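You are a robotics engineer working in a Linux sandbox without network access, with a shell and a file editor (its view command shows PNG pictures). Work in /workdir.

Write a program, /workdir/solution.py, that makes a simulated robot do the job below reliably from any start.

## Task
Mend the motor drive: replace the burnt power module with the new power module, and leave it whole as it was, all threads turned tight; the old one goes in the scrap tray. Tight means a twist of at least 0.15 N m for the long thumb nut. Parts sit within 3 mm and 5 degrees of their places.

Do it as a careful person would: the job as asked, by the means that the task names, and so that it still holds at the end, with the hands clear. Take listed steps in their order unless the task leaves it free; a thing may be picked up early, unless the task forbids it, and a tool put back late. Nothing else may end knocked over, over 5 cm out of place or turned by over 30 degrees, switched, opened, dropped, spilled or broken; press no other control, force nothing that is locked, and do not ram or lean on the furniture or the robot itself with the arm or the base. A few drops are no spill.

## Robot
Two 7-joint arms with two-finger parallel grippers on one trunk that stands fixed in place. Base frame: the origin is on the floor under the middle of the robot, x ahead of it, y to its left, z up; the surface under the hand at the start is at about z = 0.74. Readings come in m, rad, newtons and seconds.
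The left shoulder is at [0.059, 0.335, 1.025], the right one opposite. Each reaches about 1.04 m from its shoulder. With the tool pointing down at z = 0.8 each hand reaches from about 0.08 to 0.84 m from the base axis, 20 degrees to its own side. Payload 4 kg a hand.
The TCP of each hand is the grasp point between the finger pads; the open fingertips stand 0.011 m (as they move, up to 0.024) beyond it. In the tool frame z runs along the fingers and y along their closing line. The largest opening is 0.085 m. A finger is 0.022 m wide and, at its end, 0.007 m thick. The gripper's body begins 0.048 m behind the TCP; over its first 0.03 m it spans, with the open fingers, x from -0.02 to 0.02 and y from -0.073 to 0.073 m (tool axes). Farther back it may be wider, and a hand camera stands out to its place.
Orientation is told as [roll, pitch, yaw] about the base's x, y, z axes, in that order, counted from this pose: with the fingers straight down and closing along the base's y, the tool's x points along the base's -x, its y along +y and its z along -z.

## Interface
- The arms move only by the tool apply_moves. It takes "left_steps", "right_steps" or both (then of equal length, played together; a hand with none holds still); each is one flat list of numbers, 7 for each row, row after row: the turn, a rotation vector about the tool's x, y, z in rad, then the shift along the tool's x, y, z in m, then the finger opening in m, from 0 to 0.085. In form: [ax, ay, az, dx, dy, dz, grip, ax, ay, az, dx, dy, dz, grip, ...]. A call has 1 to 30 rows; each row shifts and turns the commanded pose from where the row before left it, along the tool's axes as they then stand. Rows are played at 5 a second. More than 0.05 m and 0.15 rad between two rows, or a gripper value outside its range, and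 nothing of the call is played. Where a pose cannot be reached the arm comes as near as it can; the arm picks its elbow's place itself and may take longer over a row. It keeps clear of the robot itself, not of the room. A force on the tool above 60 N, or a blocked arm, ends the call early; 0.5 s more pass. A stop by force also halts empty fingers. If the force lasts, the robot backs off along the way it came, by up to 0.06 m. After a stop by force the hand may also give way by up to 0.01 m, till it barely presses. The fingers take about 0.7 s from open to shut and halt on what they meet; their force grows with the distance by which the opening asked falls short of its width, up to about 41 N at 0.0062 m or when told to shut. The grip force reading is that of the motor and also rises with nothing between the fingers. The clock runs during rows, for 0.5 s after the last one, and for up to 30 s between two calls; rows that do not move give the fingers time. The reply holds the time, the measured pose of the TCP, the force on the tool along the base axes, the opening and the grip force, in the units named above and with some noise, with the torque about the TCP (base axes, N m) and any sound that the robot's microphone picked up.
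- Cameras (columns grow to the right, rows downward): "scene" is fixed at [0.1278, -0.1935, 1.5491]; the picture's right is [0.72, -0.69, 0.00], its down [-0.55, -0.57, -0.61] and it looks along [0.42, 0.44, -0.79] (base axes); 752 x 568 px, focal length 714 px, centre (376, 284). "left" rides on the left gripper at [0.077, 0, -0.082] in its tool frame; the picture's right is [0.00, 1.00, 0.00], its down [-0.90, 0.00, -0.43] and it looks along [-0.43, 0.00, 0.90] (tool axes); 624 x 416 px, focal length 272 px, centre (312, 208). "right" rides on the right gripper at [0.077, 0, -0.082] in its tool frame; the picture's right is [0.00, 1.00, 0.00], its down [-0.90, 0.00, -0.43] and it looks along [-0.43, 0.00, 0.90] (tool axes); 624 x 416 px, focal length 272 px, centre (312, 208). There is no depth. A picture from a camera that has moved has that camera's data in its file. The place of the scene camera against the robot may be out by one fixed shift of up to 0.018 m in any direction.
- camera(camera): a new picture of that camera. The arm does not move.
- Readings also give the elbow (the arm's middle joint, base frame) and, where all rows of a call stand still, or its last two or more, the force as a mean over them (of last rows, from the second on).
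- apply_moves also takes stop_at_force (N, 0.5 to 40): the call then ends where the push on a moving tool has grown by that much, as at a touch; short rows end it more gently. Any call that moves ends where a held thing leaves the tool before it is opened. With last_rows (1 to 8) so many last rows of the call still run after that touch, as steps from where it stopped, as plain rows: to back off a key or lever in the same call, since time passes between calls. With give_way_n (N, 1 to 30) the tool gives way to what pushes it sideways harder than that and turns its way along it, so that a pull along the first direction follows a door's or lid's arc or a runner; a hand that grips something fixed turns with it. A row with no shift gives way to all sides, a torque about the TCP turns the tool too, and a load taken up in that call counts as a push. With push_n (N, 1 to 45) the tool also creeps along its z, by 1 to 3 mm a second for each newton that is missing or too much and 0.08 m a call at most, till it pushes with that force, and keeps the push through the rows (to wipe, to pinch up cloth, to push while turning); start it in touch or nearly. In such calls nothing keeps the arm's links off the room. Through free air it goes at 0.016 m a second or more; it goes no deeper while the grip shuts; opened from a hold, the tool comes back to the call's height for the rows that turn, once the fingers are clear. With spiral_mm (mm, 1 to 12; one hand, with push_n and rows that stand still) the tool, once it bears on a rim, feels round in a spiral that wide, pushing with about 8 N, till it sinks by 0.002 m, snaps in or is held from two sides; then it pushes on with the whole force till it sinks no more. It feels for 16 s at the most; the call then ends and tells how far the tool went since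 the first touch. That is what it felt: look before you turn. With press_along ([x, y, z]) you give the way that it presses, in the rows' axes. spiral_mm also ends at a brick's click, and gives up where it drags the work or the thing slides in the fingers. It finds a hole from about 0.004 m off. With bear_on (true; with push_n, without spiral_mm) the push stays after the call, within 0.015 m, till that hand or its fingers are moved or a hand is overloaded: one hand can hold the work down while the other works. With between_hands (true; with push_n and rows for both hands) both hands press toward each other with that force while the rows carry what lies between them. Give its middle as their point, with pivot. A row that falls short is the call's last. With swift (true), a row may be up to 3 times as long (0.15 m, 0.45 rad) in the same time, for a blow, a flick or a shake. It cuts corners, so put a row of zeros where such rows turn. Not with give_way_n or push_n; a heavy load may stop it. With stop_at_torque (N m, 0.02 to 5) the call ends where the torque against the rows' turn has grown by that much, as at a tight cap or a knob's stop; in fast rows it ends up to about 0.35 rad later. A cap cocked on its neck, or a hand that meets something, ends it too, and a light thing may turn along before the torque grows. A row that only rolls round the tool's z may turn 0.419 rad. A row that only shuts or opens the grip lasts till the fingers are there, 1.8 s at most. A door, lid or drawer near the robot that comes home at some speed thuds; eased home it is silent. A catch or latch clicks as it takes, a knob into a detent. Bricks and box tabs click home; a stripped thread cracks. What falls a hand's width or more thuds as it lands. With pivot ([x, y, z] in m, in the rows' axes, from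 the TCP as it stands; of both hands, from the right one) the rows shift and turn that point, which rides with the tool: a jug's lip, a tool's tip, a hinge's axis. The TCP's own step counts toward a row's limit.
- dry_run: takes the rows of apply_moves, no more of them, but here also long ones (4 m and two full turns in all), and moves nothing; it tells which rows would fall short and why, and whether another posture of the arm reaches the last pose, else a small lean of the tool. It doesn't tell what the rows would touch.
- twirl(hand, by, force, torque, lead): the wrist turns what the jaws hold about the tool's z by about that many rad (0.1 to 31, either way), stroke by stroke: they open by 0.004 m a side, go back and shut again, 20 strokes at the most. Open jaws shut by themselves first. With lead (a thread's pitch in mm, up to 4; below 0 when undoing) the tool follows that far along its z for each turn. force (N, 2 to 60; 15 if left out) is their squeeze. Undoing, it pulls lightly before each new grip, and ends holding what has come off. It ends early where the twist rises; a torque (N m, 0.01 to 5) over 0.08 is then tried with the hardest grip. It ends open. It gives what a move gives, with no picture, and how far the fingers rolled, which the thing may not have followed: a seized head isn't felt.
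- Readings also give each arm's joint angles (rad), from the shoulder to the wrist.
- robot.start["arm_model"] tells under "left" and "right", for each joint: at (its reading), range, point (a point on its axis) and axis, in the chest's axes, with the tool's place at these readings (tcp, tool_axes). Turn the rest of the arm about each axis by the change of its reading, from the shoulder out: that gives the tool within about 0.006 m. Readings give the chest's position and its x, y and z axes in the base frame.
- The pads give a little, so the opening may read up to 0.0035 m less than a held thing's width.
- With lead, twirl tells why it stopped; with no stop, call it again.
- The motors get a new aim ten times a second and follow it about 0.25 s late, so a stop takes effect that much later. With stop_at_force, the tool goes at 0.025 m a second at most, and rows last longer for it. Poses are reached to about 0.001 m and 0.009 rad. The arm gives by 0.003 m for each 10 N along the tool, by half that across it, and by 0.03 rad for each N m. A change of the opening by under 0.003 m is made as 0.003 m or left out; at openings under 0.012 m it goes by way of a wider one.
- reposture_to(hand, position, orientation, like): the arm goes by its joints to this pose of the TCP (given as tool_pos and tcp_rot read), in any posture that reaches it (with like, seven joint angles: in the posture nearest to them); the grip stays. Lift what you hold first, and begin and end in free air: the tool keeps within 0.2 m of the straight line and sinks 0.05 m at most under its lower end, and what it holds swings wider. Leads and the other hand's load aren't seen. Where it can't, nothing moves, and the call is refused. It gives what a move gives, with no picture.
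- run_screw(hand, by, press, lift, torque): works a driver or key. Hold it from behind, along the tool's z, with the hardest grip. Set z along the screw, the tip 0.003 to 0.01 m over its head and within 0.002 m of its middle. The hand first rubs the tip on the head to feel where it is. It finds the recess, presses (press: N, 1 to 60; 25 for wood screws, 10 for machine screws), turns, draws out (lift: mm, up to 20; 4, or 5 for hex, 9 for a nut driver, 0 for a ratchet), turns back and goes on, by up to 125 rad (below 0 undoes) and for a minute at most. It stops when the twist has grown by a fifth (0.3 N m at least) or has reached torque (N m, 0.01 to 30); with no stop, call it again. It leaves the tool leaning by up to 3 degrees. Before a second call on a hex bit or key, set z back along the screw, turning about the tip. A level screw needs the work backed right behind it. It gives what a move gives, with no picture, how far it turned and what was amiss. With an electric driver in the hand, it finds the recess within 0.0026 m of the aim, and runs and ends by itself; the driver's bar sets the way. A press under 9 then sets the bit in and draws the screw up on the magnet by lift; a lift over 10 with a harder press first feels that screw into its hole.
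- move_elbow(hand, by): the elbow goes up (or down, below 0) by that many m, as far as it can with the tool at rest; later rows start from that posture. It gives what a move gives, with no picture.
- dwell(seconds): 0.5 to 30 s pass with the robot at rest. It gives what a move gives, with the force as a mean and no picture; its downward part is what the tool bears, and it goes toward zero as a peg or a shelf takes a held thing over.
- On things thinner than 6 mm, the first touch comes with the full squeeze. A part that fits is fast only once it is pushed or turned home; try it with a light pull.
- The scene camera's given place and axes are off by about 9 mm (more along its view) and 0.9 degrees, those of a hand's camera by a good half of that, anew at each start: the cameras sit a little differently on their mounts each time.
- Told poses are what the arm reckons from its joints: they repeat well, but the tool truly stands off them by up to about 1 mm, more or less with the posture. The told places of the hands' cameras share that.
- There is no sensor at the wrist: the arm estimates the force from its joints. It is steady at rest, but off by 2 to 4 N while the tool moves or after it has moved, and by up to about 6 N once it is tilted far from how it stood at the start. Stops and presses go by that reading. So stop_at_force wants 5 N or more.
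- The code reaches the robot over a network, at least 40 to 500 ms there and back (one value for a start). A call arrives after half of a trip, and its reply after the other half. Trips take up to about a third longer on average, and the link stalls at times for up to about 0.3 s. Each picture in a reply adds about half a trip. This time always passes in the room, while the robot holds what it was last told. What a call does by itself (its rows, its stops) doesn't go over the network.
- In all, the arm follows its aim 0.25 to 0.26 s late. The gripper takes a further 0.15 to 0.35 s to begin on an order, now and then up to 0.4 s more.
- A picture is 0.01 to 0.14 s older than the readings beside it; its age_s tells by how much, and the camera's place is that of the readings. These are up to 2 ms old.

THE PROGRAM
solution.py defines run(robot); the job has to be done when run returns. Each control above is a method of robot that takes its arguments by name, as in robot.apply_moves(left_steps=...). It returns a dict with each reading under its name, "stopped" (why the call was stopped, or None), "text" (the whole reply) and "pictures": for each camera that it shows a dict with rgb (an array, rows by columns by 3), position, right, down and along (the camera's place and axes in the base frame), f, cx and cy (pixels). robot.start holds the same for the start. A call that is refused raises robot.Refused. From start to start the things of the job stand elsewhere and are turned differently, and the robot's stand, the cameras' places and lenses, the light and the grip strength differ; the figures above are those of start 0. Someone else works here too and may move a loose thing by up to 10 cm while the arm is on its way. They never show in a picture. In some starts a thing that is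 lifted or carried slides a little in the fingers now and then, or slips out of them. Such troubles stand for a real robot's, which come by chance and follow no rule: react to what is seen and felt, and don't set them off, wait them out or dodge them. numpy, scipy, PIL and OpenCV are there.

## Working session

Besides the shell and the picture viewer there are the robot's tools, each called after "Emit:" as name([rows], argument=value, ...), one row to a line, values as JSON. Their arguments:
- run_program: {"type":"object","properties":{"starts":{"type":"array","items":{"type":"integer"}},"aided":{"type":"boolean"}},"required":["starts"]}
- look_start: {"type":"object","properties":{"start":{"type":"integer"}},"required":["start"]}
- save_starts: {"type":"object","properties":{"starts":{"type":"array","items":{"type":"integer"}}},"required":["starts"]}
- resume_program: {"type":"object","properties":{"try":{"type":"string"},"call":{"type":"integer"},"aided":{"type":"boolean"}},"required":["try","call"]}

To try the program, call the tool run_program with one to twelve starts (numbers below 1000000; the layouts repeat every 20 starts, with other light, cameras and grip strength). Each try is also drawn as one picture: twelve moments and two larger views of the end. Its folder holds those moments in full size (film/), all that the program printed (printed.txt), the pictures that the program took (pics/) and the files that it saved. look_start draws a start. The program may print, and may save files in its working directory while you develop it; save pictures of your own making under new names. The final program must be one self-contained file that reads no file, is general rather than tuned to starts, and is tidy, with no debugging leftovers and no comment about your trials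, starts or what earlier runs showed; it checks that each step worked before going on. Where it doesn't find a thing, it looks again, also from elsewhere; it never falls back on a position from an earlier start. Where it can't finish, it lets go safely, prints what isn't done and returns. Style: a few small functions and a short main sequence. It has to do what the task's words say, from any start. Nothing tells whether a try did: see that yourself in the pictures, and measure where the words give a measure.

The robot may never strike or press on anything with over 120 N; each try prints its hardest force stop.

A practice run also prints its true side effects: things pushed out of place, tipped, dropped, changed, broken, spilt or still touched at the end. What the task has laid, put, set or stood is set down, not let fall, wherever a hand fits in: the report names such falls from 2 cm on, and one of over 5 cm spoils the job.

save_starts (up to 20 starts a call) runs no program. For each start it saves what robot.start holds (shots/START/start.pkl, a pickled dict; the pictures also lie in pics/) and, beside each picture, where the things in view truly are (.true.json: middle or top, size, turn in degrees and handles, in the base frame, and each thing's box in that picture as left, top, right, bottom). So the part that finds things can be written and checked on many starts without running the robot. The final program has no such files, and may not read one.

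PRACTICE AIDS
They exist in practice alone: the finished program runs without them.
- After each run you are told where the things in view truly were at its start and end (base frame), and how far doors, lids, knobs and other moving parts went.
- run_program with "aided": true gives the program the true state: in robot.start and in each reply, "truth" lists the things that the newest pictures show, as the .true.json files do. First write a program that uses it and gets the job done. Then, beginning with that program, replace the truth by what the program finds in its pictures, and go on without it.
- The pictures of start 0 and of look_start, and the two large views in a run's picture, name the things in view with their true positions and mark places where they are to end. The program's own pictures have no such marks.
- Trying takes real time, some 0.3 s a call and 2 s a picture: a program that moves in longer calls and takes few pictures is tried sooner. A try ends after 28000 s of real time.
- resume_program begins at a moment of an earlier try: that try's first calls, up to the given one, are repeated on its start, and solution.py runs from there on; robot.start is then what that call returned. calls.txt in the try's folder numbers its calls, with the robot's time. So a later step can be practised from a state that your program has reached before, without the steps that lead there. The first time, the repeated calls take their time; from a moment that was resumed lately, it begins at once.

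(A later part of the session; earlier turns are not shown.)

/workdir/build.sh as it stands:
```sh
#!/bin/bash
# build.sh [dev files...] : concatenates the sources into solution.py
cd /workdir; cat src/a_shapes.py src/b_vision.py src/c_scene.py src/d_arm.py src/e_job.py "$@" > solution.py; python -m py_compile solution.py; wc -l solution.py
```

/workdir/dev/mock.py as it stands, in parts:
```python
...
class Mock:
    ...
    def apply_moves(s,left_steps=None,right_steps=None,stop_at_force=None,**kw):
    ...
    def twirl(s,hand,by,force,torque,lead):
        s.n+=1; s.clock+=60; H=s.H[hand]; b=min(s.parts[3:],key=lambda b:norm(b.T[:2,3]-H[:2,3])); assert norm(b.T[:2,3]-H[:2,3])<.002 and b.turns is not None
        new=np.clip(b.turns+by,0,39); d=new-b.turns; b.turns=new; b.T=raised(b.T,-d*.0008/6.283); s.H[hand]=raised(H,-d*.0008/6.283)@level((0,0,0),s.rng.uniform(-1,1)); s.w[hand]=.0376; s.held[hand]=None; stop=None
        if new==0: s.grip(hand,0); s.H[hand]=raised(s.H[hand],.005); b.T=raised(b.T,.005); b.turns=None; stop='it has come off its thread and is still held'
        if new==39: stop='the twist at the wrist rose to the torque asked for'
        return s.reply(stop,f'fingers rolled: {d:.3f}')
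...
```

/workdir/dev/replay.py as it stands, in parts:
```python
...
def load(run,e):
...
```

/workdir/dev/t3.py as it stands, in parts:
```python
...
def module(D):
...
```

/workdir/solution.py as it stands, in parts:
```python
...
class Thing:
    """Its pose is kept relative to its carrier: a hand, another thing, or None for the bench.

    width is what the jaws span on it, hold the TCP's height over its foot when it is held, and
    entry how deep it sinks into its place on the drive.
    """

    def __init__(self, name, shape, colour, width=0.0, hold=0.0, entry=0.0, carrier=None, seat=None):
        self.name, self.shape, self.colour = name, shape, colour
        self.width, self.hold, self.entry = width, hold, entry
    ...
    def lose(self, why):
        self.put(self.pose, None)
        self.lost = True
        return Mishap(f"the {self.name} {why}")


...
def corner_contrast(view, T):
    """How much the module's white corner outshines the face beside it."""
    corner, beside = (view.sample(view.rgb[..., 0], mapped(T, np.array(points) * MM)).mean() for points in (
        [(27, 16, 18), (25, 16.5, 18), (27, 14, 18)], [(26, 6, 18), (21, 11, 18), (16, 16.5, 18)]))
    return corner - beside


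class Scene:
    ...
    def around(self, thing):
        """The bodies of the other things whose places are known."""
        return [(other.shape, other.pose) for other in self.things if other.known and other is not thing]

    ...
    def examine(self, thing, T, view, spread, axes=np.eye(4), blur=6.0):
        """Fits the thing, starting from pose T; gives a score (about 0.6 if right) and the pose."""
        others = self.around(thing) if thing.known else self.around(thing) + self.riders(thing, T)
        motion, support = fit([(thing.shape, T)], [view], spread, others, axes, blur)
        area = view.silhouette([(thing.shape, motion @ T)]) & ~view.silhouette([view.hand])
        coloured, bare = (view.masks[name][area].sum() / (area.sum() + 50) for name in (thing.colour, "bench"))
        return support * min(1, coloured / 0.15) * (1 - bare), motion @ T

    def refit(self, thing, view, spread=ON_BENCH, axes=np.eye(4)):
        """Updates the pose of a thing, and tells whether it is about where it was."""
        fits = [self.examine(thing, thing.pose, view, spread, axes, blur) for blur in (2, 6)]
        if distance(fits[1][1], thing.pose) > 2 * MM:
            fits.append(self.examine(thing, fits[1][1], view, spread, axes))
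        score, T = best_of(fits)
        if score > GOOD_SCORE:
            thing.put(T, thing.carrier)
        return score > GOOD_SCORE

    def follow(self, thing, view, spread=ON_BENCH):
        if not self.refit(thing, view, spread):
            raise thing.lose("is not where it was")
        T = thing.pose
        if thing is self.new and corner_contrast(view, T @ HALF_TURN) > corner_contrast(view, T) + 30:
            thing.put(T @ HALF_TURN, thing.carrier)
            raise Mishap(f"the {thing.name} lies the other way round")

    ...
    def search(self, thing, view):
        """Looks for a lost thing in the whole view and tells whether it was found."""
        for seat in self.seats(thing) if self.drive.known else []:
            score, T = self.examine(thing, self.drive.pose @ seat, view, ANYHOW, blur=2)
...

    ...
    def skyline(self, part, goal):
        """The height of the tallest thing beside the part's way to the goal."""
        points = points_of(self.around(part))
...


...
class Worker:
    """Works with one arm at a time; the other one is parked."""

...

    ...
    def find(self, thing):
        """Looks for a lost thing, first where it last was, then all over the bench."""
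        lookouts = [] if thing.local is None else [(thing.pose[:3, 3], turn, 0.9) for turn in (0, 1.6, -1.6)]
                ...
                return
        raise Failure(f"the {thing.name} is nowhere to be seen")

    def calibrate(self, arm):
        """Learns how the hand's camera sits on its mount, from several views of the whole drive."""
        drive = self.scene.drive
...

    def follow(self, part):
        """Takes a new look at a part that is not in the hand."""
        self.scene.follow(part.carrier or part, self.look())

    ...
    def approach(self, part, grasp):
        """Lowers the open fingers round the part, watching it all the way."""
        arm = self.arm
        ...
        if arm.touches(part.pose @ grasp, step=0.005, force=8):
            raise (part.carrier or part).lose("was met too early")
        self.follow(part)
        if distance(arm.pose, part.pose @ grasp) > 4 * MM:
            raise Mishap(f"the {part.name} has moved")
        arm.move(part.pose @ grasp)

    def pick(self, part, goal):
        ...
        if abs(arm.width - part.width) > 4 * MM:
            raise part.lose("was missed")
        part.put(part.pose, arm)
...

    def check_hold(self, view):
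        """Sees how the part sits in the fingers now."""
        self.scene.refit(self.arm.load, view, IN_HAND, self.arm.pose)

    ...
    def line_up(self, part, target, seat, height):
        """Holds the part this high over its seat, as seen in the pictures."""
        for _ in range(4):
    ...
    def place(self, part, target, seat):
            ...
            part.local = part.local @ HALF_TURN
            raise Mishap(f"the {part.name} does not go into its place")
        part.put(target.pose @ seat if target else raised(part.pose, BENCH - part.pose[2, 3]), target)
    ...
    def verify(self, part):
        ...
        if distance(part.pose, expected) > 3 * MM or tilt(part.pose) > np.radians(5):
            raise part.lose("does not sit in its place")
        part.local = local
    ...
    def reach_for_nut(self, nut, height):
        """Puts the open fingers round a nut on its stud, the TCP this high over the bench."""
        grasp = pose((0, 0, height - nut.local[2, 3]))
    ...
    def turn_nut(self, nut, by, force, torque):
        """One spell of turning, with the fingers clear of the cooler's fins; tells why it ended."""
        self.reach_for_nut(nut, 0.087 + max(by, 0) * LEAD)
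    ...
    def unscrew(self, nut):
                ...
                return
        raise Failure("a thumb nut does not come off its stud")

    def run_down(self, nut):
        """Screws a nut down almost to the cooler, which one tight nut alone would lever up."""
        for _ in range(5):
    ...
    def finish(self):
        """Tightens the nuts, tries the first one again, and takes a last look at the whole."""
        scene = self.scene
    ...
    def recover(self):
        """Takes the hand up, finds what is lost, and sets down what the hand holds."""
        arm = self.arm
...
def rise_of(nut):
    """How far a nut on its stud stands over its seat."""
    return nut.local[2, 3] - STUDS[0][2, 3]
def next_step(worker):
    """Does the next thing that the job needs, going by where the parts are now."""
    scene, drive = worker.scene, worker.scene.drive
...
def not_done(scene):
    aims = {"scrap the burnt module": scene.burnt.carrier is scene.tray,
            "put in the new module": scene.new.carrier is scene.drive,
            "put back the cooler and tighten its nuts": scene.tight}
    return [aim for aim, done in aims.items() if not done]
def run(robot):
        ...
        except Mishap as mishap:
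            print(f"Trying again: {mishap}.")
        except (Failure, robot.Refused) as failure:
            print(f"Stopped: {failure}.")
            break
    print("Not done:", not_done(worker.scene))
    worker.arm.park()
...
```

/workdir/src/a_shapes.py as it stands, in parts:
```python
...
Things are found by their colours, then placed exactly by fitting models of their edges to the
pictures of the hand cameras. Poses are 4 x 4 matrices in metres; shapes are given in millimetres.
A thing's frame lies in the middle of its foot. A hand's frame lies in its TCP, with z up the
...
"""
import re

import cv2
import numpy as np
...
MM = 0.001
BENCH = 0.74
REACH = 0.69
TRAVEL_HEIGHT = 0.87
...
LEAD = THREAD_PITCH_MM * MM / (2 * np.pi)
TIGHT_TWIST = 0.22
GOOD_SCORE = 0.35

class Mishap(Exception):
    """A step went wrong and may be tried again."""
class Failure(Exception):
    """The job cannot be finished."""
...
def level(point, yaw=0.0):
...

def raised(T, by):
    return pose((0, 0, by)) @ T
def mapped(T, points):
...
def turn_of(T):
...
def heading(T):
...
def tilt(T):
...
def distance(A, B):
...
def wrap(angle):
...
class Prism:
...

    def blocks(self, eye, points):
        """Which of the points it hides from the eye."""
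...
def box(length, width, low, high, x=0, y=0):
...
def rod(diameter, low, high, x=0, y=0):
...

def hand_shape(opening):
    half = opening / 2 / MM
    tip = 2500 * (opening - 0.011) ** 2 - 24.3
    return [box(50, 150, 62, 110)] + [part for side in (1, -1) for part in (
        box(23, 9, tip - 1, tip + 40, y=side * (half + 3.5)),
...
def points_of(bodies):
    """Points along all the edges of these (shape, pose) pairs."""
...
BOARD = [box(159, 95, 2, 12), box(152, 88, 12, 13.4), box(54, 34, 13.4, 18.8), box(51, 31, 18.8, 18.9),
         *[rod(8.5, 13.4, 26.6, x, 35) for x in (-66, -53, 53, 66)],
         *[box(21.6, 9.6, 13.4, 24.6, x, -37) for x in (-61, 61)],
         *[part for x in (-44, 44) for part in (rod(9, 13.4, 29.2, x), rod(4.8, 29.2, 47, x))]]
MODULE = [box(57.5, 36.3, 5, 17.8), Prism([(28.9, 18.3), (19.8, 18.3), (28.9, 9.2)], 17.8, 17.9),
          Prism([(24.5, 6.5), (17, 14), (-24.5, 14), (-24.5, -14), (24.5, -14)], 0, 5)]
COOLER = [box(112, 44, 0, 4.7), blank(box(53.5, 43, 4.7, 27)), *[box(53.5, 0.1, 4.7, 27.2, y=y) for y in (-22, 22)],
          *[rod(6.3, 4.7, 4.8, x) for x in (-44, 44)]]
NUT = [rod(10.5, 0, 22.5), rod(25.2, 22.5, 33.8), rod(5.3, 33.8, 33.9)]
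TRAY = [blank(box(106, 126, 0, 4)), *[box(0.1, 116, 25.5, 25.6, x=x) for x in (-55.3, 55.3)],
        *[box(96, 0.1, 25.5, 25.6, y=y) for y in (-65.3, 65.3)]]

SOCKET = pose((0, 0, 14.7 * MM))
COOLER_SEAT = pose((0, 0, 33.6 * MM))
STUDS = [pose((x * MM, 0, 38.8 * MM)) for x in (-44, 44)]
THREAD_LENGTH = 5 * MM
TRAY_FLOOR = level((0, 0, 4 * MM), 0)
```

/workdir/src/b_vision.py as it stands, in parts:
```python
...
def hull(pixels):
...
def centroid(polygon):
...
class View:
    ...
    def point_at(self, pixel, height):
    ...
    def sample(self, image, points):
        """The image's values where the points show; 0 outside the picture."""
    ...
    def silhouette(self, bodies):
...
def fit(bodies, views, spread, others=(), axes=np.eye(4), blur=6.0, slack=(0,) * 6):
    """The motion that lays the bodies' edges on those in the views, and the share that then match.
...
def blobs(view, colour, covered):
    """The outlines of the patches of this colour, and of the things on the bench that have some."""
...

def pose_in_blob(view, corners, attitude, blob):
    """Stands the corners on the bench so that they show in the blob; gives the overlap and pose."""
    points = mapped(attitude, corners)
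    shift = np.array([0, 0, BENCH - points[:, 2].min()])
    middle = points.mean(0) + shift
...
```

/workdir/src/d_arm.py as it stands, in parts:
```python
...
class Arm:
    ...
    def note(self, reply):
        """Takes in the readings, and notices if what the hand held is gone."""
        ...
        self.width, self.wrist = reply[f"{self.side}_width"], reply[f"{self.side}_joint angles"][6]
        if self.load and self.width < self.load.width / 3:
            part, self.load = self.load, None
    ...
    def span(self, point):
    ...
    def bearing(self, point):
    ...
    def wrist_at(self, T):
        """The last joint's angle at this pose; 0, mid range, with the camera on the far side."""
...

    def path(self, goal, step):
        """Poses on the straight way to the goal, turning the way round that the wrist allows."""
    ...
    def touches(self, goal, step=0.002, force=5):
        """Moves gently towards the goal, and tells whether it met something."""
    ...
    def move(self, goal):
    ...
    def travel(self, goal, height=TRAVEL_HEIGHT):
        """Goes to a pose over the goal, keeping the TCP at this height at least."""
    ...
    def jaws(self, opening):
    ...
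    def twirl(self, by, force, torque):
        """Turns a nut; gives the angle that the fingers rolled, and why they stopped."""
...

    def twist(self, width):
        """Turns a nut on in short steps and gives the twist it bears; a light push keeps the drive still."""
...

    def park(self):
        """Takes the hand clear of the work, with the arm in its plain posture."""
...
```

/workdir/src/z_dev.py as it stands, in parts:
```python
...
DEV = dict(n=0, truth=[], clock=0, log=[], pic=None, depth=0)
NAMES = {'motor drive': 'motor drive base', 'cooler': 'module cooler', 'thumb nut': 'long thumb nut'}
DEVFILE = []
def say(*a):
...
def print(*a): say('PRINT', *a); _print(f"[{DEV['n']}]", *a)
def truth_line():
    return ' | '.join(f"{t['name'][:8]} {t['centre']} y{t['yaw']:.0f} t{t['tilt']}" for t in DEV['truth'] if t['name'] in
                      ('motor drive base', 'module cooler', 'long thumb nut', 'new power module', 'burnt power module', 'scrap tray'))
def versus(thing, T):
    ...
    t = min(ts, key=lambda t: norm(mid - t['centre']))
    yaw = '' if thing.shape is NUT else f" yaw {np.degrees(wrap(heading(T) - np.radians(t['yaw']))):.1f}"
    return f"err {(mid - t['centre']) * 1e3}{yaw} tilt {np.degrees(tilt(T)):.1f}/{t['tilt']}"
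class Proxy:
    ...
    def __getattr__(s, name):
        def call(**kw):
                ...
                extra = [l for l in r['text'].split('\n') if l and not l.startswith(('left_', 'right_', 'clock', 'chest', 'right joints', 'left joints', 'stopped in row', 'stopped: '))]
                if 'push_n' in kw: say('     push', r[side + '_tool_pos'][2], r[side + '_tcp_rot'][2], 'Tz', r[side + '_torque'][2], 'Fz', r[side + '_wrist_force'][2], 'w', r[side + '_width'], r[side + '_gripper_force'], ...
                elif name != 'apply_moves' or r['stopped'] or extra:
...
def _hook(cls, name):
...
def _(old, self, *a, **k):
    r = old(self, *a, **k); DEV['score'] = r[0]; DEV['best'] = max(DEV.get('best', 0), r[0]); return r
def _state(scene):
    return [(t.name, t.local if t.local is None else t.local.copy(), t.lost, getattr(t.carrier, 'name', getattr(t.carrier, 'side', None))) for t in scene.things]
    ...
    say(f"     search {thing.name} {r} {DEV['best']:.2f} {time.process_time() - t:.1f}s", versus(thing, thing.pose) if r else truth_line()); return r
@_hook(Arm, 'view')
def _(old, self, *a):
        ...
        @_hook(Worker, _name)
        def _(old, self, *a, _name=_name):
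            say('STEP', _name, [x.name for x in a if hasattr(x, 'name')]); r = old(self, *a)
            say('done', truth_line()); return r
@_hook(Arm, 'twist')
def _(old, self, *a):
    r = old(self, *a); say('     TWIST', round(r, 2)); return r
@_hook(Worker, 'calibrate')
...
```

View /workdir/tmp/r.png

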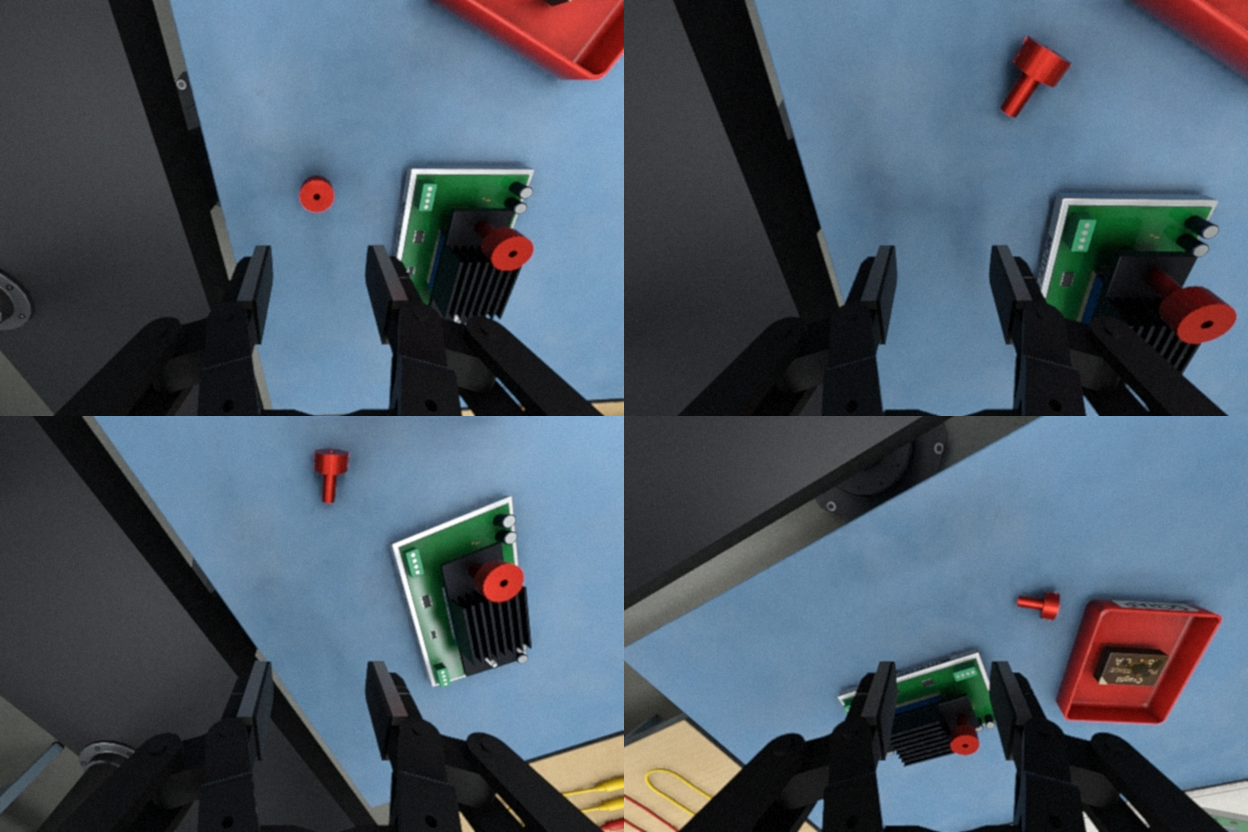

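```bash
cd /workdir
python - <<'E'
def sub(f,a,b,c=1):
    s=open(f).read(); assert s.count(a)>=1,(f,a); open(f,'w').write(s.replace(a,b))
A='src/a_shapes.py'
sub(A,'import re\n','import re\nfrom itertools import product\n')
sub(A,'TIGHT_TWIST = 0.22\n','TIGHT_TWIST = 0.28\nUPRIGHT = np.radians(8)\nMOST_LEAN = np.radians(60)\n')
sub(A,'''def raised(T, by):''','''def spin(angle):
    return pose(turn=(0, 0, angle))


def pitch(angle):
    return pose(turn=(0, angle, 0))


def raised(T, by):''')
sub(A,'''    def blocks(self''','''    def contains(self, points):
        return (points @ self.normals.T < self.offsets).all(1)

    def blocks(self''')
sub(A,'''def hand_shape(opening):
    half = opening / 2 / MM
    tip = 2500 * (opening - 0.011) ** 2 - 24.3
''','''def finger_length(opening):
    """How far the fingertips stand beyond the TCP."""
    return 0.0243 - 2.5 * (opening - 0.011) ** 2


def hand_shape(opening):
    half, tip = opening / 2 / MM, -finger_length(opening) / MM
''')
sub(A,'''
SOCKET =''','''WRIST_AND_CAMERA = [rod(100, 62, 300), box(70, 70, 60, 125, x=-80)]

SOCKET =''')
sub(A,"TRAY_FLOOR = level((0, 0, 4 * MM), 0)","TRAY_FLOOR = pose((0, 0, 4 * MM))")
sub('src/b_vision.py','''def pose_in_blob(view, corners, attitude, blob):
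    """Stands the corners on the bench so that they show in the blob; gives the overlap and pose."""
    points = mapped(attitude, corners)
    shift = np.array([0, 0, BENCH - points[:, 2].min()])''','''def pose_in_blob(view, corners, attitude, floor, blob):
    """Stands the corners on the floor so that they show in the blob; gives the overlap and pose."""
    points = mapped(attitude, corners)
    shift = np.array([0, 0, floor - points[:, 2].min()])''')
D='src/d_arm.py'
sub(D,"if self.load and self.width < self.load.width / 3:","if self.load and self.width < 0.008:")
sub(D,'''    def path(self''','''    def strain(self, T):
        """How hard this pose is to reach; above 1, too hard."""
        wrist = mapped(T, (0, 0, 0.31))
        return max(abs(self.wrist_at(T)) / 2.6, (self.span(wrist) - 0.45) / (REACH - 0.45))

    def path(self''')
s=open(D).read(); a=s.index('    def twist('); b=s.index('    def park(')
s=s[:a]+'''    def roll(self, **options):
        """Turns the hand a little clockwise, and gives the twist against that."""
        row = [0, 0, 0.07, 0, 0, 0, self.opening]
        reply = self.note(self.robot.apply_moves(**{f"{self.side}_steps": row}, **options))
        return reply[f"{self.side}_torque"][2]

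    def feels_tight(self):
        """Tries the nut between the open fingers, with a light push that keeps the drive from turning."""
        opening, idle = self.opening, np.mean([self.roll() for _ in range(4)])
        self.jaws(0)
        tight = any(self.roll(push_n=8) - idle > TIGHT_TWIST for _ in range(12))
        self.jaws(opening)
        return tight

'''+s[b:]
open(D,'w').write(s)
E
cat > src/c_scene.py <<'E'
# ---------------------------------------------------------------- what stands where

ON_BENCH = (0.005, 0.005, 0, 0, 0, 0.05)
IN_HAND = (0.003, 0.001, 0.005, 0, 0, 0.01)
ANYHOW = (0.003, 0.003, 0.003, 0.1, 0.1, 0.1)
GRID_STEP = 0.01
GRID = np.stack(np.mgrid[0.1:0.85:GRID_STEP, -0.45:0.45:GRID_STEP, BENCH:BENCH + 1], -1)[:, :, 0]


class Thing:
    """Its pose is kept relative to its carrier: a hand, another thing, or None for the bench."""

    rests, middle = [np.eye(4)], 0.0

    def __init__(self, name, shape, colour, carrier=None, seat=None):
        self.name, self.shape, self.colour = name, shape, colour
        self.carrier, self.local, self.lost = carrier, seat, carrier is None
        self.corners = np.vstack([np.zeros(3), *[prism.corners for prism in shape]])
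        self.radius = norm(self.corners[:, :2], axis=1).max()

    @property
    def pose(self):
        return self.carrier.pose @ self.local if self.carrier else self.local

    @property
    def known(self):
        return not self.lost and not getattr(self.carrier, "lost", False)

    def put(self, T, carrier):
        self.carrier, self.local, self.lost = carrier, inv(carrier.pose) @ T if carrier else T, False

    def lose(self, why):
        self.put(self.pose, None)
        self.lost = True
        return Mishap(f"the {self.name} {why}")

    def lowest(self, T):
        return mapped(T, self.corners)[:, 2].min()

    def centre(self, T):
        return mapped(T, (0, 0, self.middle))


class Part(Thing):
    """A thing to be handled.

    middle is the height over its foot at which it is gripped, entry how deep it sinks into its
    place on the drive, and rests are the ways it can lie, as turns in degrees.
    """

    def __init__(self, name, shape, colour, middle, entry, rests, carrier=None, seat=None):
        super().__init__(name, shape, colour, carrier, seat)
        self.middle, self.entry = middle, entry
        self.rests = [pose(turn=np.radians([*turn, 0])) for turn in [(0, 0), *rests]]

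    def width(self, grasp):
        return np.ptp(self.corners @ grasp[:3, 1])

    def facing(self):
        """The hand's heading for gripping it: across its width, the camera where its top points."""
        x, y, up = self.pose[:3, :3].T
        across = y if abs(y[2]) < max(0.5, abs(x[2])) else x
        if self.shape is NUT and norm(up[:2]) > np.sin(UPRIGHT):
            across = np.cross(up, (0, 0, 1))
        yaw = np.arctan2(-across[0], across[1])
        return yaw + np.pi * (up[:2] @ (np.cos(yaw), np.sin(yaw)) > np.sin(UPRIGHT))

    def grasp(self, yaw, lean=0.0):
        """The pose, in its own frame, of a hand that grips its middle and keeps off the floor."""
        hand = level(self.centre(self.pose), yaw) @ pitch(lean)
        width = self.width(inv(self.pose) @ hand)
        hand = hand @ pose((0, 0, finger_length(width) - 7.5 * MM))
        gap = points_of([(hand_shape(width), hand)])[:, 2].min() - self.lowest(self.pose)
        return inv(self.pose) @ raised(hand, max(0, 1.5 * MM - gap))

    def grasps(self):
        """The ways of gripping it from above."""
        count = 4 if self.shape is not NUT else 12 if tilt(self.pose) < UPRIGHT else 2
        grasps = [self.grasp(self.facing() + 2 * np.pi * k / count) for k in range(count)]
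        return [grasp for grasp in grasps if self.width(grasp) < 0.066]


def best_of(fits):
    return max(fits, key=lambda pair: pair[0], default=(0.0, None))


def corner_contrast(view, T):
    """How much the module's white corner outshines the face beside it."""
    corner = np.array([(27, 16, 18), (25, 16.5, 18), (27, 14, 18)]) * MM
    beside = np.array([(26, 6, 18), (21, 11, 18), (16, 16.5, 18)]) * MM
    return np.subtract(*view.sample(view.rgb[..., 0], mapped(T, [corner, beside])).mean(1))


class Scene:
    def __init__(self):
        faces = [(180, 0), (90, 0), (-90, 0), (0, 90), (0, -90)]
        self.drive = drive = Thing("motor drive", BOARD, "green")
        self.tray = Thing("scrap tray", TRAY, "red")
        self.new = Part("new power module", MODULE, "blue", 0.0114, 0.005, faces)
        self.burnt = Part("burnt power module", MODULE, "brown", 0.0114, 0.005, faces, drive, SOCKET)
        self.cooler = Part("cooler", COOLER, "black", 0.012, 0.015, faces[:3], drive, COOLER_SEAT)
        self.nuts = [Part("thumb nut", NUT, "red", 0.0281, 0.005, [(0, 73), (0, 90), (0, 180)], drive, stud)
                     for stud in STUDS]
        self.things = [drive, self.tray, self.new, self.burnt, self.cooler, *self.nuts]
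        self.bare, self.tight = np.zeros(GRID.shape[:2], bool), False

    def around(self, thing):
        """The bodies of the other things whose places are known."""
        return [(other.shape, other.pose) for other in self.things if other.known and other is not thing]

    def riders(self, thing, T):
        return [(other.shape, T @ other.local) for other in self.things if other.carrier is thing]

    def is_over(self, thing, point, margin=0.0):
        if not thing.known:
            return False
        return (abs(mapped(inv(thing.pose), point)) < thing.corners.max(0) + margin)[:2].all()

    def examine(self, thing, T, view, spread, axes=np.eye(4), blur=6.0):
        """Fits the thing, starting from pose T; gives a score (about 0.6 if right) and the pose."""
        others = self.around(thing) + ([] if thing.known else self.riders(thing, T))
        motion, support = fit([(thing.shape, T)], [view], spread, others, axes, blur)
        area = view.silhouette([(thing.shape, motion @ T)]) & ~view.silhouette([view.hand])
        coloured, bare = (view.masks[name][area].sum() / (area.sum() + 50) for name in (thing.colour, "bench"))
        return support * min(1, coloured / 0.15) * (1 - bare), motion @ T

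    def refit(self, thing, view, spread, axes=np.eye(4)):
        """Updates the pose of a thing, and tells whether it is about where it was."""
        fits = [self.examine(thing, thing.pose, view, spread, axes, blur) for blur in (2, 6)]
        if distance(fits[1][1], thing.pose) > 2 * MM:
            fits.append(self.examine(thing, fits[1][1], view, spread, axes))
        score, T = best_of(fits)
        if score > GOOD_SCORE:
            thing.put(T, thing.carrier)
        return score > GOOD_SCORE

    def follow(self, thing, view):
        """The same for a thing that is not in the hand; it is a mishap if the thing has gone."""
        resting = thing.carrier or abs(thing.lowest(thing.pose) - BENCH) < 0.1 * MM
        if not self.refit(thing, view, ON_BENCH if resting else ANYHOW):
            raise thing.lose("is not where it was")
        if thing is self.new and not thing.carrier and tilt(thing.pose) < UPRIGHT:
            if corner_contrast(view, thing.pose @ spin(np.pi)) > corner_contrast(view, thing.pose) + 30:
                thing.put(thing.pose @ spin(np.pi), None)
                raise Mishap(f"the {thing.name} lies the other way round")

    def seat_score(self, part, seat, view):
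        """How well the view agrees with the part sitting in this place on the drive."""
        score, T = self.examine(part, self.drive.pose @ seat, view, ON_BENCH, blur=2)
        return score * (distance(T, self.drive.pose @ seat) < 3 * MM)

    def free_seats(self, part):
        places = [(MODULE, SOCKET), (COOLER, COOLER_SEAT),
                  *[(NUT, raised(stud, THREAD_LENGTH / 2)) for stud in STUDS]]
        taken = [other.local for other in self.things if other.carrier is self.drive]
        return [seat for shape, seat in places if shape is part.shape and self.drive.known
                and all(distance(seat, local) > 4 * MM for local in taken)]

    def guesses(self, thing, view):
        """Rough poses of the thing, on the bench or on the drive, that would explain a blob in the view."""
        alike = [(other.shape, other.pose) for other in self.things
                 if other.known and other.colour == thing.colour]
        corners = np.vstack([thing.corners, *[points_of([rider])[::9] for rider in self.riders(thing, np.eye(4))]])
        for blob, rest, height in product(blobs(view, thing.colour, view.silhouette([view.hand, *alike])),
                                          thing.rests, (0, 0.016, 0.038)):
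            point = view.point_at(centroid(blob), BENCH + height + 0.01)
            if self.is_over(self.drive, point, 0.01 if height else -0.01) == bool(height):
                tries = [pose_in_blob(view, corners, spin(yaw) @ rest, BENCH + height, blob)
                         for yaw in np.radians(range(0, 360, 15))]
                tries.sort(key=lambda pair: -pair[0])
                yield from ((share, T, ANYHOW if height else ON_BENCH) for share, T in tries[:3] if share > 0.5)

    def match(self, thing, view):
        """The score and pose of the best fit of the thing anywhere in the view."""
        guesses = sorted(self.guesses(thing, view), key=lambda guess: -guess[0])[:18]
        fits = [(*self.examine(thing, T, view, spread, blur=10), spread) for _, T, spread in guesses]
        if not fits:
            return 0.0, None
        _, best, spread = best_of(fits)
        centre, before = thing.centre(best), best if thing.local is None else thing.pose
        fits = [self.examine(thing, level(centre, k * np.pi / 2) @ pose(-centre) @ best, view, spread)
                for k in range(4)]
        return max(fits, key=lambda pair: pair[0] + 0.01 * pair[1][:2, 0] @ before[:2, 0])

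    def search(self, thing, view):
        """Looks for a lost thing in the whole view and tells whether it was found."""
        score, T = self.match(thing, view)
        seated, seat = best_of((self.seat_score(thing, seat, view), seat) for seat in self.free_seats(thing))
        if seated > max(GOOD_SCORE, score - 0.1):
            thing.put(self.drive.pose @ seat, self.drive)
        elif score > GOOD_SCORE:
            scrapped = thing is self.burnt and self.is_over(self.tray, thing.centre(T), -0.02)
            thing.put(T, self.tray if scrapped else None)
        return thing.known

    def free_spots(self, part, handy):
        """Places with bare bench round them, best first: roomy, handy and near the drive."""
        free = np.uint8(self.bare)
        for body in self.around(part):
            cells = (points_of([body])[:, :2] - GRID[0, 0, :2]) / GRID_STEP
            cv2.fillConvexPoly(free, np.int32(hull(cells[:, ::-1]).round()), 0)
        room = distance_transform_edt(np.pad(free, 1))[1:-1, 1:-1] * GRID_STEP - part.radius
        merit = np.minimum(room, 0.06) + 0.02 * handy - 0.03 * norm(GRID - self.drive.pose[:3, 3], axis=2)
        roomy = (room > 0.015) & (GRID[..., 0] > 0.28)
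        return GRID[roomy][np.argsort(-merit[roomy])][::5]

    def has_room(self, part, hand, opening):
        """Whether a hand at this pose keeps clear of all but the part."""
        points = mapped(inv(hand), points_of(self.around(part)))
        return not any(prism.contains(points).any() for prism in hand_shape(opening) + WRIST_AND_CAMERA)

    def skyline(self, part, goal):
        """The height of the tallest thing beside the part's way to the goal."""
        points = points_of(self.around(part))
        way = np.linspace(part.pose[:2, 3], goal[:2, 3], 30)
        return points[cdist(points[:, :2], way).min(1) < part.radius + 0.02, 2].max(initial=BENCH)


E
cat > src/e_job.py <<'E'
# ---------------------------------------------------------------- handling

class Worker:
    """Works with one arm at a time; the other one is parked."""

    def __init__(self, robot):
        self.scene = Scene()
        self.arms = [Arm(robot, side) for side in ("right", "left")]
        self.arm = self.arms[0]

    def switch(self, arm):
        if arm is not self.arm and not self.arm.load:
            self.arm.park()
            self.arm = arm

    def choose_arm(self, point):
        if self.arm.span(point) > REACH - 0.04:
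            self.switch(min(self.arms, key=lambda arm: arm.span(point)))

    # ------------------------------------------------------------ looking

    def look(self):
        view = self.arm.view()
        self.scene.bare |= view.sample(view.masks["bench"], GRID) > 0.5
        return view

    def look_over(self, point, turn=0.0, height=TRAVEL_HEIGHT, lean=0.0):
        arm = self.arm
        share = min(1, (REACH - 0.3 * (height - TRAVEL_HEIGHT) - 0.3 * lean) / arm.span(point))
        place = arm.shoulder + share * (point[:2] - arm.shoulder)
        arm.travel(level((*place, height), arm.bearing(place) + np.pi + turn) @ pitch(lean))
        return self.look()

    def find(self, thing):
        """Looks for a lost thing, first where it last was, then all over the bench."""
        lookouts = [(np.array([x, y]), turn, 1.0)
                    for turn, x, y in product((0, 1.6), (0.5, 0.35, 0.65), (-0.12, 0.12))]
        if thing.local is not None:
            lookouts = [(thing.pose[:3, 3], turn, 0.9) for turn in (0, 1.6, -1.6)] + lookouts
        for point, turn, height in lookouts:
            self.choose_arm(point)
            if self.scene.search(thing, self.look_over(point, turn, height)):
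                return
        raise Failure(f"the {thing.name} is nowhere to be seen")

    def calibrate(self, arm):
        """Learns how the hand's camera sits on its mount, from several views of the whole drive."""
        drive = self.scene.drive
        self.switch(arm)
        views = [self.look_over(drive.pose[:3, 3], turn, lean=lean)
                 for turn, lean in ((-2, 0), (0, 0.3), (0, 0), (2, 0))]
        arm.mount[:] = np.eye(4)
        for blur in (12, 4):
            whole = [(drive.shape, drive.pose), *self.scene.riders(drive, drive.pose)]
            motion, _ = fit(whole, views, ON_BENCH, blur=blur, slack=(0.004,) * 3 + (0.008,) * 3)
            drive.put(motion @ drive.pose, None)
        for view in views:
            self.scene.follow(drive, view)
        self.look_over(drive.pose[:3, 3], height=1.0)
        arm.calibrated = True

    def survey(self):
        """Checks both cameras, then takes a closer look at the tray and the new module."""
        for arm in self.arms:
            if not arm.calibrated:
                self.calibrate(arm)
        for thing in (self.scene.tray, self.scene.new):
            thing.lost = True
            self.find(thing)

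    def follow(self, part):
        """Takes a new look at a part that is not in the hand."""
        self.scene.follow(part.carrier or part, self.look())

    def check_hold(self, view):
        """Sees how the part sits in the fingers now."""
        self.scene.refit(self.arm.load, view, IN_HAND, self.arm.pose)

    def verify(self, part):
        """Makes sure that a part which was let go is where it should be."""
        scene, view = self.scene, self.look()
        if part.carrier is not scene.drive:
            return scene.follow(part, view)
        scene.follow(scene.drive, view)
        if scene.seat_score(part, part.local, view) < GOOD_SCORE:
            raise part.lose("does not sit in its place")

    # ------------------------------------------------------------ picking and placing

    def approach(self, part, grasp):
        """Lowers the open fingers round the part, watching it all the way."""
        arm = self.arm
        arm.rise(TRAVEL_HEIGHT)
        arm.jaws(part.width(grasp) + 0.02)
        arm.travel(part.pose @ grasp)
        self.follow(part)
        arm.move(raised(part.pose @ grasp, 0.035))
        self.follow(part)
        if arm.touches(part.pose @ grasp, step=0.005, force=8):
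            raise (part.carrier or part).lose("was met too early")
        self.follow(part)
        if distance(arm.pose, part.pose @ grasp) > 4 * MM:
            raise Mishap(f"the {part.name} has moved")
        arm.move(part.pose @ grasp)

    def pick(self, part, grasp):
        arm = self.arm
        if part.shape is NUT and part.carrier:
            self.unscrew(part)
            part.put(arm.pose @ inv(grasp), None)
        else:
            self.approach(part, grasp)
            arm.jaws(0)
        if abs(arm.width - part.width(grasp)) > 6 * MM:
            raise part.lose("was missed")
        part.put(part.pose, arm)
        arm.load = part

    def carry(self, part, goal):
        """Takes the held part over its goal, no higher than the things on its way call for."""
        arm, hand = self.arm, goal @ inv(part.local)
        floor = max(self.scene.skyline(part, goal), part.lowest(goal) + part.entry)
        height = floor + 0.012 + arm.pose[2, 3] - part.lowest(part.pose)
        if max(tilt(hand), tilt(arm.pose)) > UPRIGHT:
            height = max(height, floor + 0.07)
        arm.rise(height)
        self.check_hold(self.look())
        arm.travel(goal @ inv(part.local), height)

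    def line_up(self, part, target, seat, height):
        """Holds the part this high over its seat, as seen in the pictures."""
        tolerance = 0.4 * MM if target is self.scene.drive else 3 * MM
        for _ in range(4):
            view = self.look()
            self.check_hold(view)
            if target:
                self.scene.follow(target, view)
            wanted = raised(placed(target, seat), height)
            shift, turn = wanted[:3, 3] - part.pose[:3, 3], turn_of(inv(wanted) @ part.pose)
            if abs(shift[2]) < 2 * MM and norm(shift[:2]) < tolerance and norm(turn) < 0.015:
                return
            self.arm.move(wanted @ inv(part.local))

    def lower(self, part, target, seat):
        """Lowers the held part till it bears on something, and tells whether that is its seat."""
        arm, height = self.arm, part.entry + 0.007
        self.line_up(part, target, seat, height)
        touched = arm.touches(raised(arm.pose, -height - 0.007))
        self.check_hold(self.look())
        gap = part.pose[2, 3] - placed(target, seat)[2, 3]
        if touched and abs(gap) < (2.3 * MM if target is self.scene.drive else 6 * MM):
            return True
        arm.move(raised(arm.pose, height))
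        return False

    def place(self, part, target, seat):
        """Sets the held part on its seat, given in the target's frame, and lets go."""
        arm = self.arm
        self.carry(part, placed(target, seat))
        if not any(self.lower(part, target, seat) for _ in range(3)):
            self.scene.bare &= norm(GRID - part.pose[:3, 3], axis=2) > part.radius + 0.02
            if part is self.scene.new:
                part.local = part.local @ spin(np.pi)
            raise Mishap(f"the {part.name} does not go into its place")
        goal = placed(target, seat)
        if target is not self.scene.drive:
            goal = pose((*part.pose[:2, 3], goal[2, 3]), turn_of(goal))
        part.put(goal, target)
        arm.load = None
        arm.jaws(arm.width + 0.02)
        arm.move(raised(arm.pose, 0.035))

    def can_move(self, part, arm, grasp, goal):
        """Whether the arm reaches the part and its goal with this grasp, and the hand has room."""
        hands = [goal @ grasp] if arm.load else [goal @ grasp, part.pose @ grasp]
        return (all(arm.strain(hand) < 1 for hand in hands)
                and all(self.scene.has_room(part, hand, part.width(grasp) + 0.02) for hand in hands))

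    def ways_aside(self, part):
        """Each arm, grasp and goal that would put the part on the bench, turned towards upright if can be."""
        def effort(option):
            arm, grasp = option
            return arm.strain(part.pose @ grasp) + 0.5 * (arm is not self.arm) + 20 * part.width(grasp)

        angle = min(tilt(part.pose), np.pi / 2)
        frame = level(part.centre(part.pose), part.facing())
        ways = [(0, sorted(product(self.arms, part.grasps()), key=effort))]
        if self.arm.load:
            ways = [(0, [(self.arm, inv(part.local))])]
        elif angle > UPRIGHT and part.grasps():
            grasp = part.grasp(part.facing(), min(0, MOST_LEAN - angle))
            ways.insert(0, (angle, sorted(product(self.arms, [grasp]), key=effort)))
        spots = self.scene.free_spots(part, sum(arm.span(GRID) < REACH - 0.05 for arm in self.arms))
        for turn, options in ways:
            for (arm, grasp), spot in product(options, spots[:40]):
                goal = level(spot, arm.bearing(spot) + arm.sign * np.pi / 2) @ pitch(turn) @ inv(frame) @ part.pose
                if tilt(goal) < UPRIGHT:
                    goal = level(goal[:3, 3], heading(goal))
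                yield arm, grasp, raised(goal, BENCH - part.lowest(goal))

    def set_aside(self, part):
        way = next((way for way in self.ways_aside(part) if self.can_move(part, *way)), None)
        if not way:
            raise Failure(f"there is no way to move the {part.name}")
        (arm, grasp, goal), upright = way, tilt(part.pose) < UPRIGHT
        if not arm.load:
            self.switch(arm)
            self.pick(part, grasp)
        self.place(part, None, goal)
        if upright:
            self.verify(part)
        else:
            part.lost = True
            self.find(part)

    def install(self, part, target, seat, symmetry=1):
        """Puts a part in its place, or first on the bench if the hand cannot take it there as it lies."""
        def effort(option):
            arm, grasp, seat = option
            strains = [arm.strain(T @ grasp) for T in (part.pose, target.pose @ seat)]
            return max(strains) + 0.1 * sum(strains) + 0.3 * (arm is not self.arm) + 30 * part.width(grasp)

        seats = [seat @ spin(2 * np.pi * k / symmetry) for k in range(symmetry)]
        for arm, grasp, seat in sorted(product(self.arms, part.grasps(), seats), key=effort):
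            if tilt(part.pose) < UPRIGHT and self.can_move(part, arm, grasp, target.pose @ seat):
                self.switch(arm)
                self.pick(part, grasp)
                self.place(part, target, seat)
                return self.verify(part)
        self.set_aside(part)

    # ------------------------------------------------------------ threads

    def reach_for_nut(self, nut, height):
        """Puts the open fingers round a nut on its stud, the TCP this high over the bench."""
        point = np.r_[nut.pose[:2, 3], BENCH + height]
        if norm(self.arm.pose[:3, 3] - point) < 0.01:
            self.follow(nut)
            self.arm.move(level((*nut.pose[:2, 3], BENCH + height), heading(self.arm.pose)))
        else:
            self.choose_arm(point)
            hands = [level(point, heading(self.scene.drive.pose) + yaw) for yaw in (0, np.pi)]
            self.approach(nut, inv(nut.pose) @ min(hands, key=lambda hand: abs(self.arm.wrist_at(hand))))

    def turn_nut(self, nut, by, force, torque):
        """One spell of turning, with the fingers clear of the cooler's fins; tells why it ended."""
        self.reach_for_nut(nut, 0.087 + max(by, 0) * LEAD)
        rolled, stop = self.arm.twirl(by, force, torque)
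        rise = 0 if by > 0 and "torque" in stop else np.clip(rise_of(nut) - rolled * LEAD, 0, THREAD_LENGTH)
        nut.local = raised(nut.local, rise - rise_of(nut))
        return stop

    def unscrew(self, nut):
        if not any("come off" in self.turn_nut(nut, -16, 20, 0.6) for _ in range(6)):
            raise Failure("a thumb nut does not come off its stud")

    def run_down(self, nut):
        """Screws a nut down almost to the cooler, which one tight nut alone would lever up."""
        for _ in range(5):
            if rise_of(nut) > 1.5 * MM:
                self.turn_nut(nut, min(16, (rise_of(nut) - 0.8 * MM) / LEAD), 15, 0.2)
        self.arm.move(raised(self.arm.pose, 0.035))
        self.verify(nut)

    def tighten(self, nut):
        for _ in range(5):
            if rise_of(nut) < 0.1 * MM:
                self.arm.rise(TRAVEL_HEIGHT)
                self.reach_for_nut(nut, 0.0905)
                if self.arm.feels_tight():
                    return
            self.turn_nut(nut, 14, 15, 0.2)
        self.set_aside(nut)
        raise Mishap("a thumb nut did not get tight")

    def finish(self):
        """Tightens the nuts, tries the first one again, and takes a last look at the whole."""
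        scene = self.scene
        for nut in (scene.nuts[1], *scene.nuts):
            self.tighten(nut)
        for part in (*scene.nuts, scene.cooler):
            self.look_over(part.pose[:3, 3])
            self.verify(part)
        scene.tight = True

    def recover(self):
        """Takes the hand up, finds what is lost, and sets down what the hand holds."""
        arm = self.arm
        if not arm.load and arm.opening <= arm.width - MM:
            arm.jaws(arm.width + 0.02)
        arm.rise(TRAVEL_HEIGHT)
        for thing in self.scene.things:
            if thing.lost:
                self.find(thing)
        if arm.load:
            self.set_aside(arm.load)


# ---------------------------------------------------------------- the job

def placed(target, seat):
    return target.pose @ seat if target else seat


def rise_of(nut):
    """How far a nut on its stud stands over its seat."""
    return nut.local[2, 3] - STUDS[0][2, 3]


def next_step(worker):
    """Does the next thing that the job needs, going by where the parts are now."""
    scene, drive = worker.scene, worker.scene.drive
    fitted = [part for part in (*scene.nuts, scene.cooler) if part.carrier is drive]
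    high = [nut for nut in scene.nuts if nut in fitted and rise_of(nut) > 1.5 * MM]
    loose = [nut for nut in scene.nuts if nut not in fitted]
    if not all(arm.calibrated for arm in worker.arms):
        worker.survey()
    elif fitted and not (scene.new.carrier is drive and scene.cooler in fitted):
        worker.set_aside(fitted[0])
    elif scene.burnt.carrier is not scene.tray:
        worker.install(scene.burnt, scene.tray, TRAY_FLOOR, symmetry=4)
    elif scene.new.carrier is not drive:
        worker.install(scene.new, drive, SOCKET)
    elif scene.cooler not in fitted:
        worker.install(scene.cooler, drive, COOLER_SEAT)
    elif high:
        worker.run_down(high[0])
    elif loose:
        stud = max(STUDS, key=lambda stud: min(distance(stud, part.local) for part in fitted))
        worker.install(loose[0], drive, raised(stud, THREAD_LENGTH), symmetry=4)
    else:
        worker.finish()


def not_done(scene):
    aims = {"scrap the burnt module": scene.burnt.carrier is scene.tray,
            "put in the new module": scene.new.carrier is scene.drive,
            "put back the cooler and tighten its nuts": scene.tight}
    return [aim for aim, done in aims.items() if not done]


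def run(robot):
    worker = Worker(robot)
    for arm in worker.arms:
        view = arm.view(robot.start["pictures"][arm.side])
        for thing in worker.scene.things:
            if thing.lost:
                worker.scene.search(thing, view)
        arm.park()
    troubled = True
    for _ in range(40):
        try:
            if troubled:
                worker.recover()
            troubled = False
            next_step(worker)
        except Mishap as mishap:
            troubled = True
            print(f"Trying again: {mishap}.")
        except (Failure, robot.Refused) as failure:
            print(f"Stopped: {failure}.")
            break
        if not not_done(worker.scene):
            break
    print("Not done:", not_done(worker.scene))
    worker.arm.park()
E
python - <<'E'
def sub(f,a,b,c=1):
    s=open(f).read(); assert s.count(a)>=1,(f,a); open(f,'w').write(s.replace(a,b))
Z='/workdir/src/z_dev.py'
sub(Z,"@_hook(Arm, 'twist')","@_hook(Arm, 'feels_tight')")
sub(Z,"say('     TWIST', round(r, 2))","say('     TWIST', r)")
sub(Z,"def _(old, self, *a, _name=_name):","def _(old, self, *a, _name=_name, **k):")
sub(Z,"r = old(self, *a)\n            say('done'","r = old(self, *a, **k)\n            say('done'")
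sub(Z,"if 'push_n' in kw:","if len(kw.get(side + '_steps', [])) == 7 and kw[side + '_steps'][2] == 0.07:")
sub(Z,"{np.degrees(wrap(heading(T) - np.radians(t['yaw']))):.1f}\"","{np.degrees(wrap(heading(T) - np.radians(t['yaw']))):.1f}({t['yaw']:.0f})\"")
sub(Z,"@_hook(Arm, 'view')","""@_hook(Scene, 'seat_score')
def _(old, self, part, seat, view):
    DEV['log'].append(dict(kind='seat', n=DEV['pic'], i=self.things.index(part), state=_state(self), args=(seat,), mount=view.mount.copy(), told=view.told, hand=view.hand[1], width=DEV.get('width'), truth=DEV['truth']))
    r = old(self, part, seat, view); say(f"     seat {part.name} {r:.2f} ({DEV['score']:.2f})", versus(part, self.drive.pose @ seat)); return r
@_hook(Arm, 'view')""")
E
./build.sh src/z_dev.py && time python dev/mock.py 12 "{1:drop((0,1.3,0),(-.05,-.06)), 7:drop((3.1,0,0),(0.01,-.02))}" && cut -c1-150 tmp/mock/dev.txt | grep -E "STEP|PRINT|TWIST|MOCK|FAIL|Error|line|search" | sed 's/  */ /g' | cut -c1-110
```

```text
1120 solution.py
[43] Trying again: the thumb nut slipped out of the fingers.
[171] Trying again: the thumb nut slipped out of the fingers.
[183] Trying again: the thumb nut was missed.
[187] Stopped: there is no way to move the thumb nut.
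[187] Not done: ['put back the cooler and tighten its nuts']
motor dr [0.501, 0.122, 0.764] y-103 t0 | scrap tr [0.699, 0.251, 0.742] y-69 t0 | new powe [0.501, 0.122, 0.764] y-103 t0 | burnt po [0.698, 0.253, 0.753] y111 t0 | module c [0.505, 0.106, 0.802] y-103 t0 | long thu [0.471, 0.085, 0.805] y-45 t180 | long thu [0.39, 0.18, 0.757] y100 t0 [None, None]
[ 0 0.0] search motor drive True 0.67 1.8s err [ 4.9 2.4 -0. ] yaw 0.2(-103) tilt 0.0/0
[ 0 0.0] search scrap tray True 0.70 1.7s err [ 7.2 6.4 12. ] yaw -179.7(-69) tilt 0.0/0
[ 0 0.0] search new power module True 0.62 2.0s err [5.8 2.3 0.5] yaw 0.6(-76) tilt 0.0/0
[ 2 0.0] STEP recover []
[ 25 31.0] search scrap tray True 0.68 1.2s err [ 0.3 0.3 12. ] yaw -180.0(-69) tilt 0.0/0
[ 27 33.0] search new power module True 0.65 1.2s err [-0. -0. 0.5] yaw 0.0(-76) tilt 0.0/0
[ 27 33.0] STEP set_aside ['thumb nut']
[ 42 218.4] MOCK drop long thumb nut
[ 43 218.6] PRINT Trying again: the thumb nut slipped out of the fingers.
[ 43 218.6] STEP recover []
[ 46 221.0] search thumb nut False 0.27 1.5s motor dr [0.501, 0.122, 0.764] y-103 t0 | scrap tr [0.699, 0.251,
[ 48 223.6] search thumb nut False 0.00 0.2s motor dr [0.501, 0.122, 0.764] y-103 t0 | scrap tr [0.699, 0.251,
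[ 50 228.4] search thumb nut True 0.56 1.6s err [-0.2 -0. 0.8] tilt 71.8/72
[ 50 228.4] STEP set_aside ['thumb nut']
[ 76 421.6] STEP set_aside ['cooler']
[ 97 439.0] STEP install ['burnt power module', 'scrap tray']
[118 455.8] STEP install ['new power module', 'motor drive']
[139 470.2] STEP install ['cooler', 'motor drive']
[160 486.6] STEP install ['thumb nut', 'motor drive']
[160 486.6] STEP set_aside ['thumb nut']
[170 491.4] MOCK drop long thumb nut
[171 491.6] PRINT Trying again: the thumb nut slipped out of the fingers.
[171 491.6] STEP recover []
[174 495.4] search thumb nut True 0.63 1.1s err [ 0.3 0.4 -0.2] tilt 179.8/180
[174 495.4] STEP install ['thumb nut', 'motor drive']
[174 495.4] STEP set_aside ['thumb nut']
[183 502.6] PRINT Trying again: the thumb nut was missed.
[183 502.6] STEP recover []
[187 507.8] search thumb nut True 0.45 1.9s err [-0.7 0.9 -2. ] tilt 178.9/180
[187 507.8] STEP install ['thumb nut', 'motor drive']
[187 507.8] STEP set_aside ['thumb nut']
[187 507.8] PRINT Stopped: there is no way to move the thumb nut.
[187 507.8] PRINT Not done: ['put back the cooler and tighten its nuts']
real	1m45.601s
user	1m56.249s
sys	0m1.401s
```

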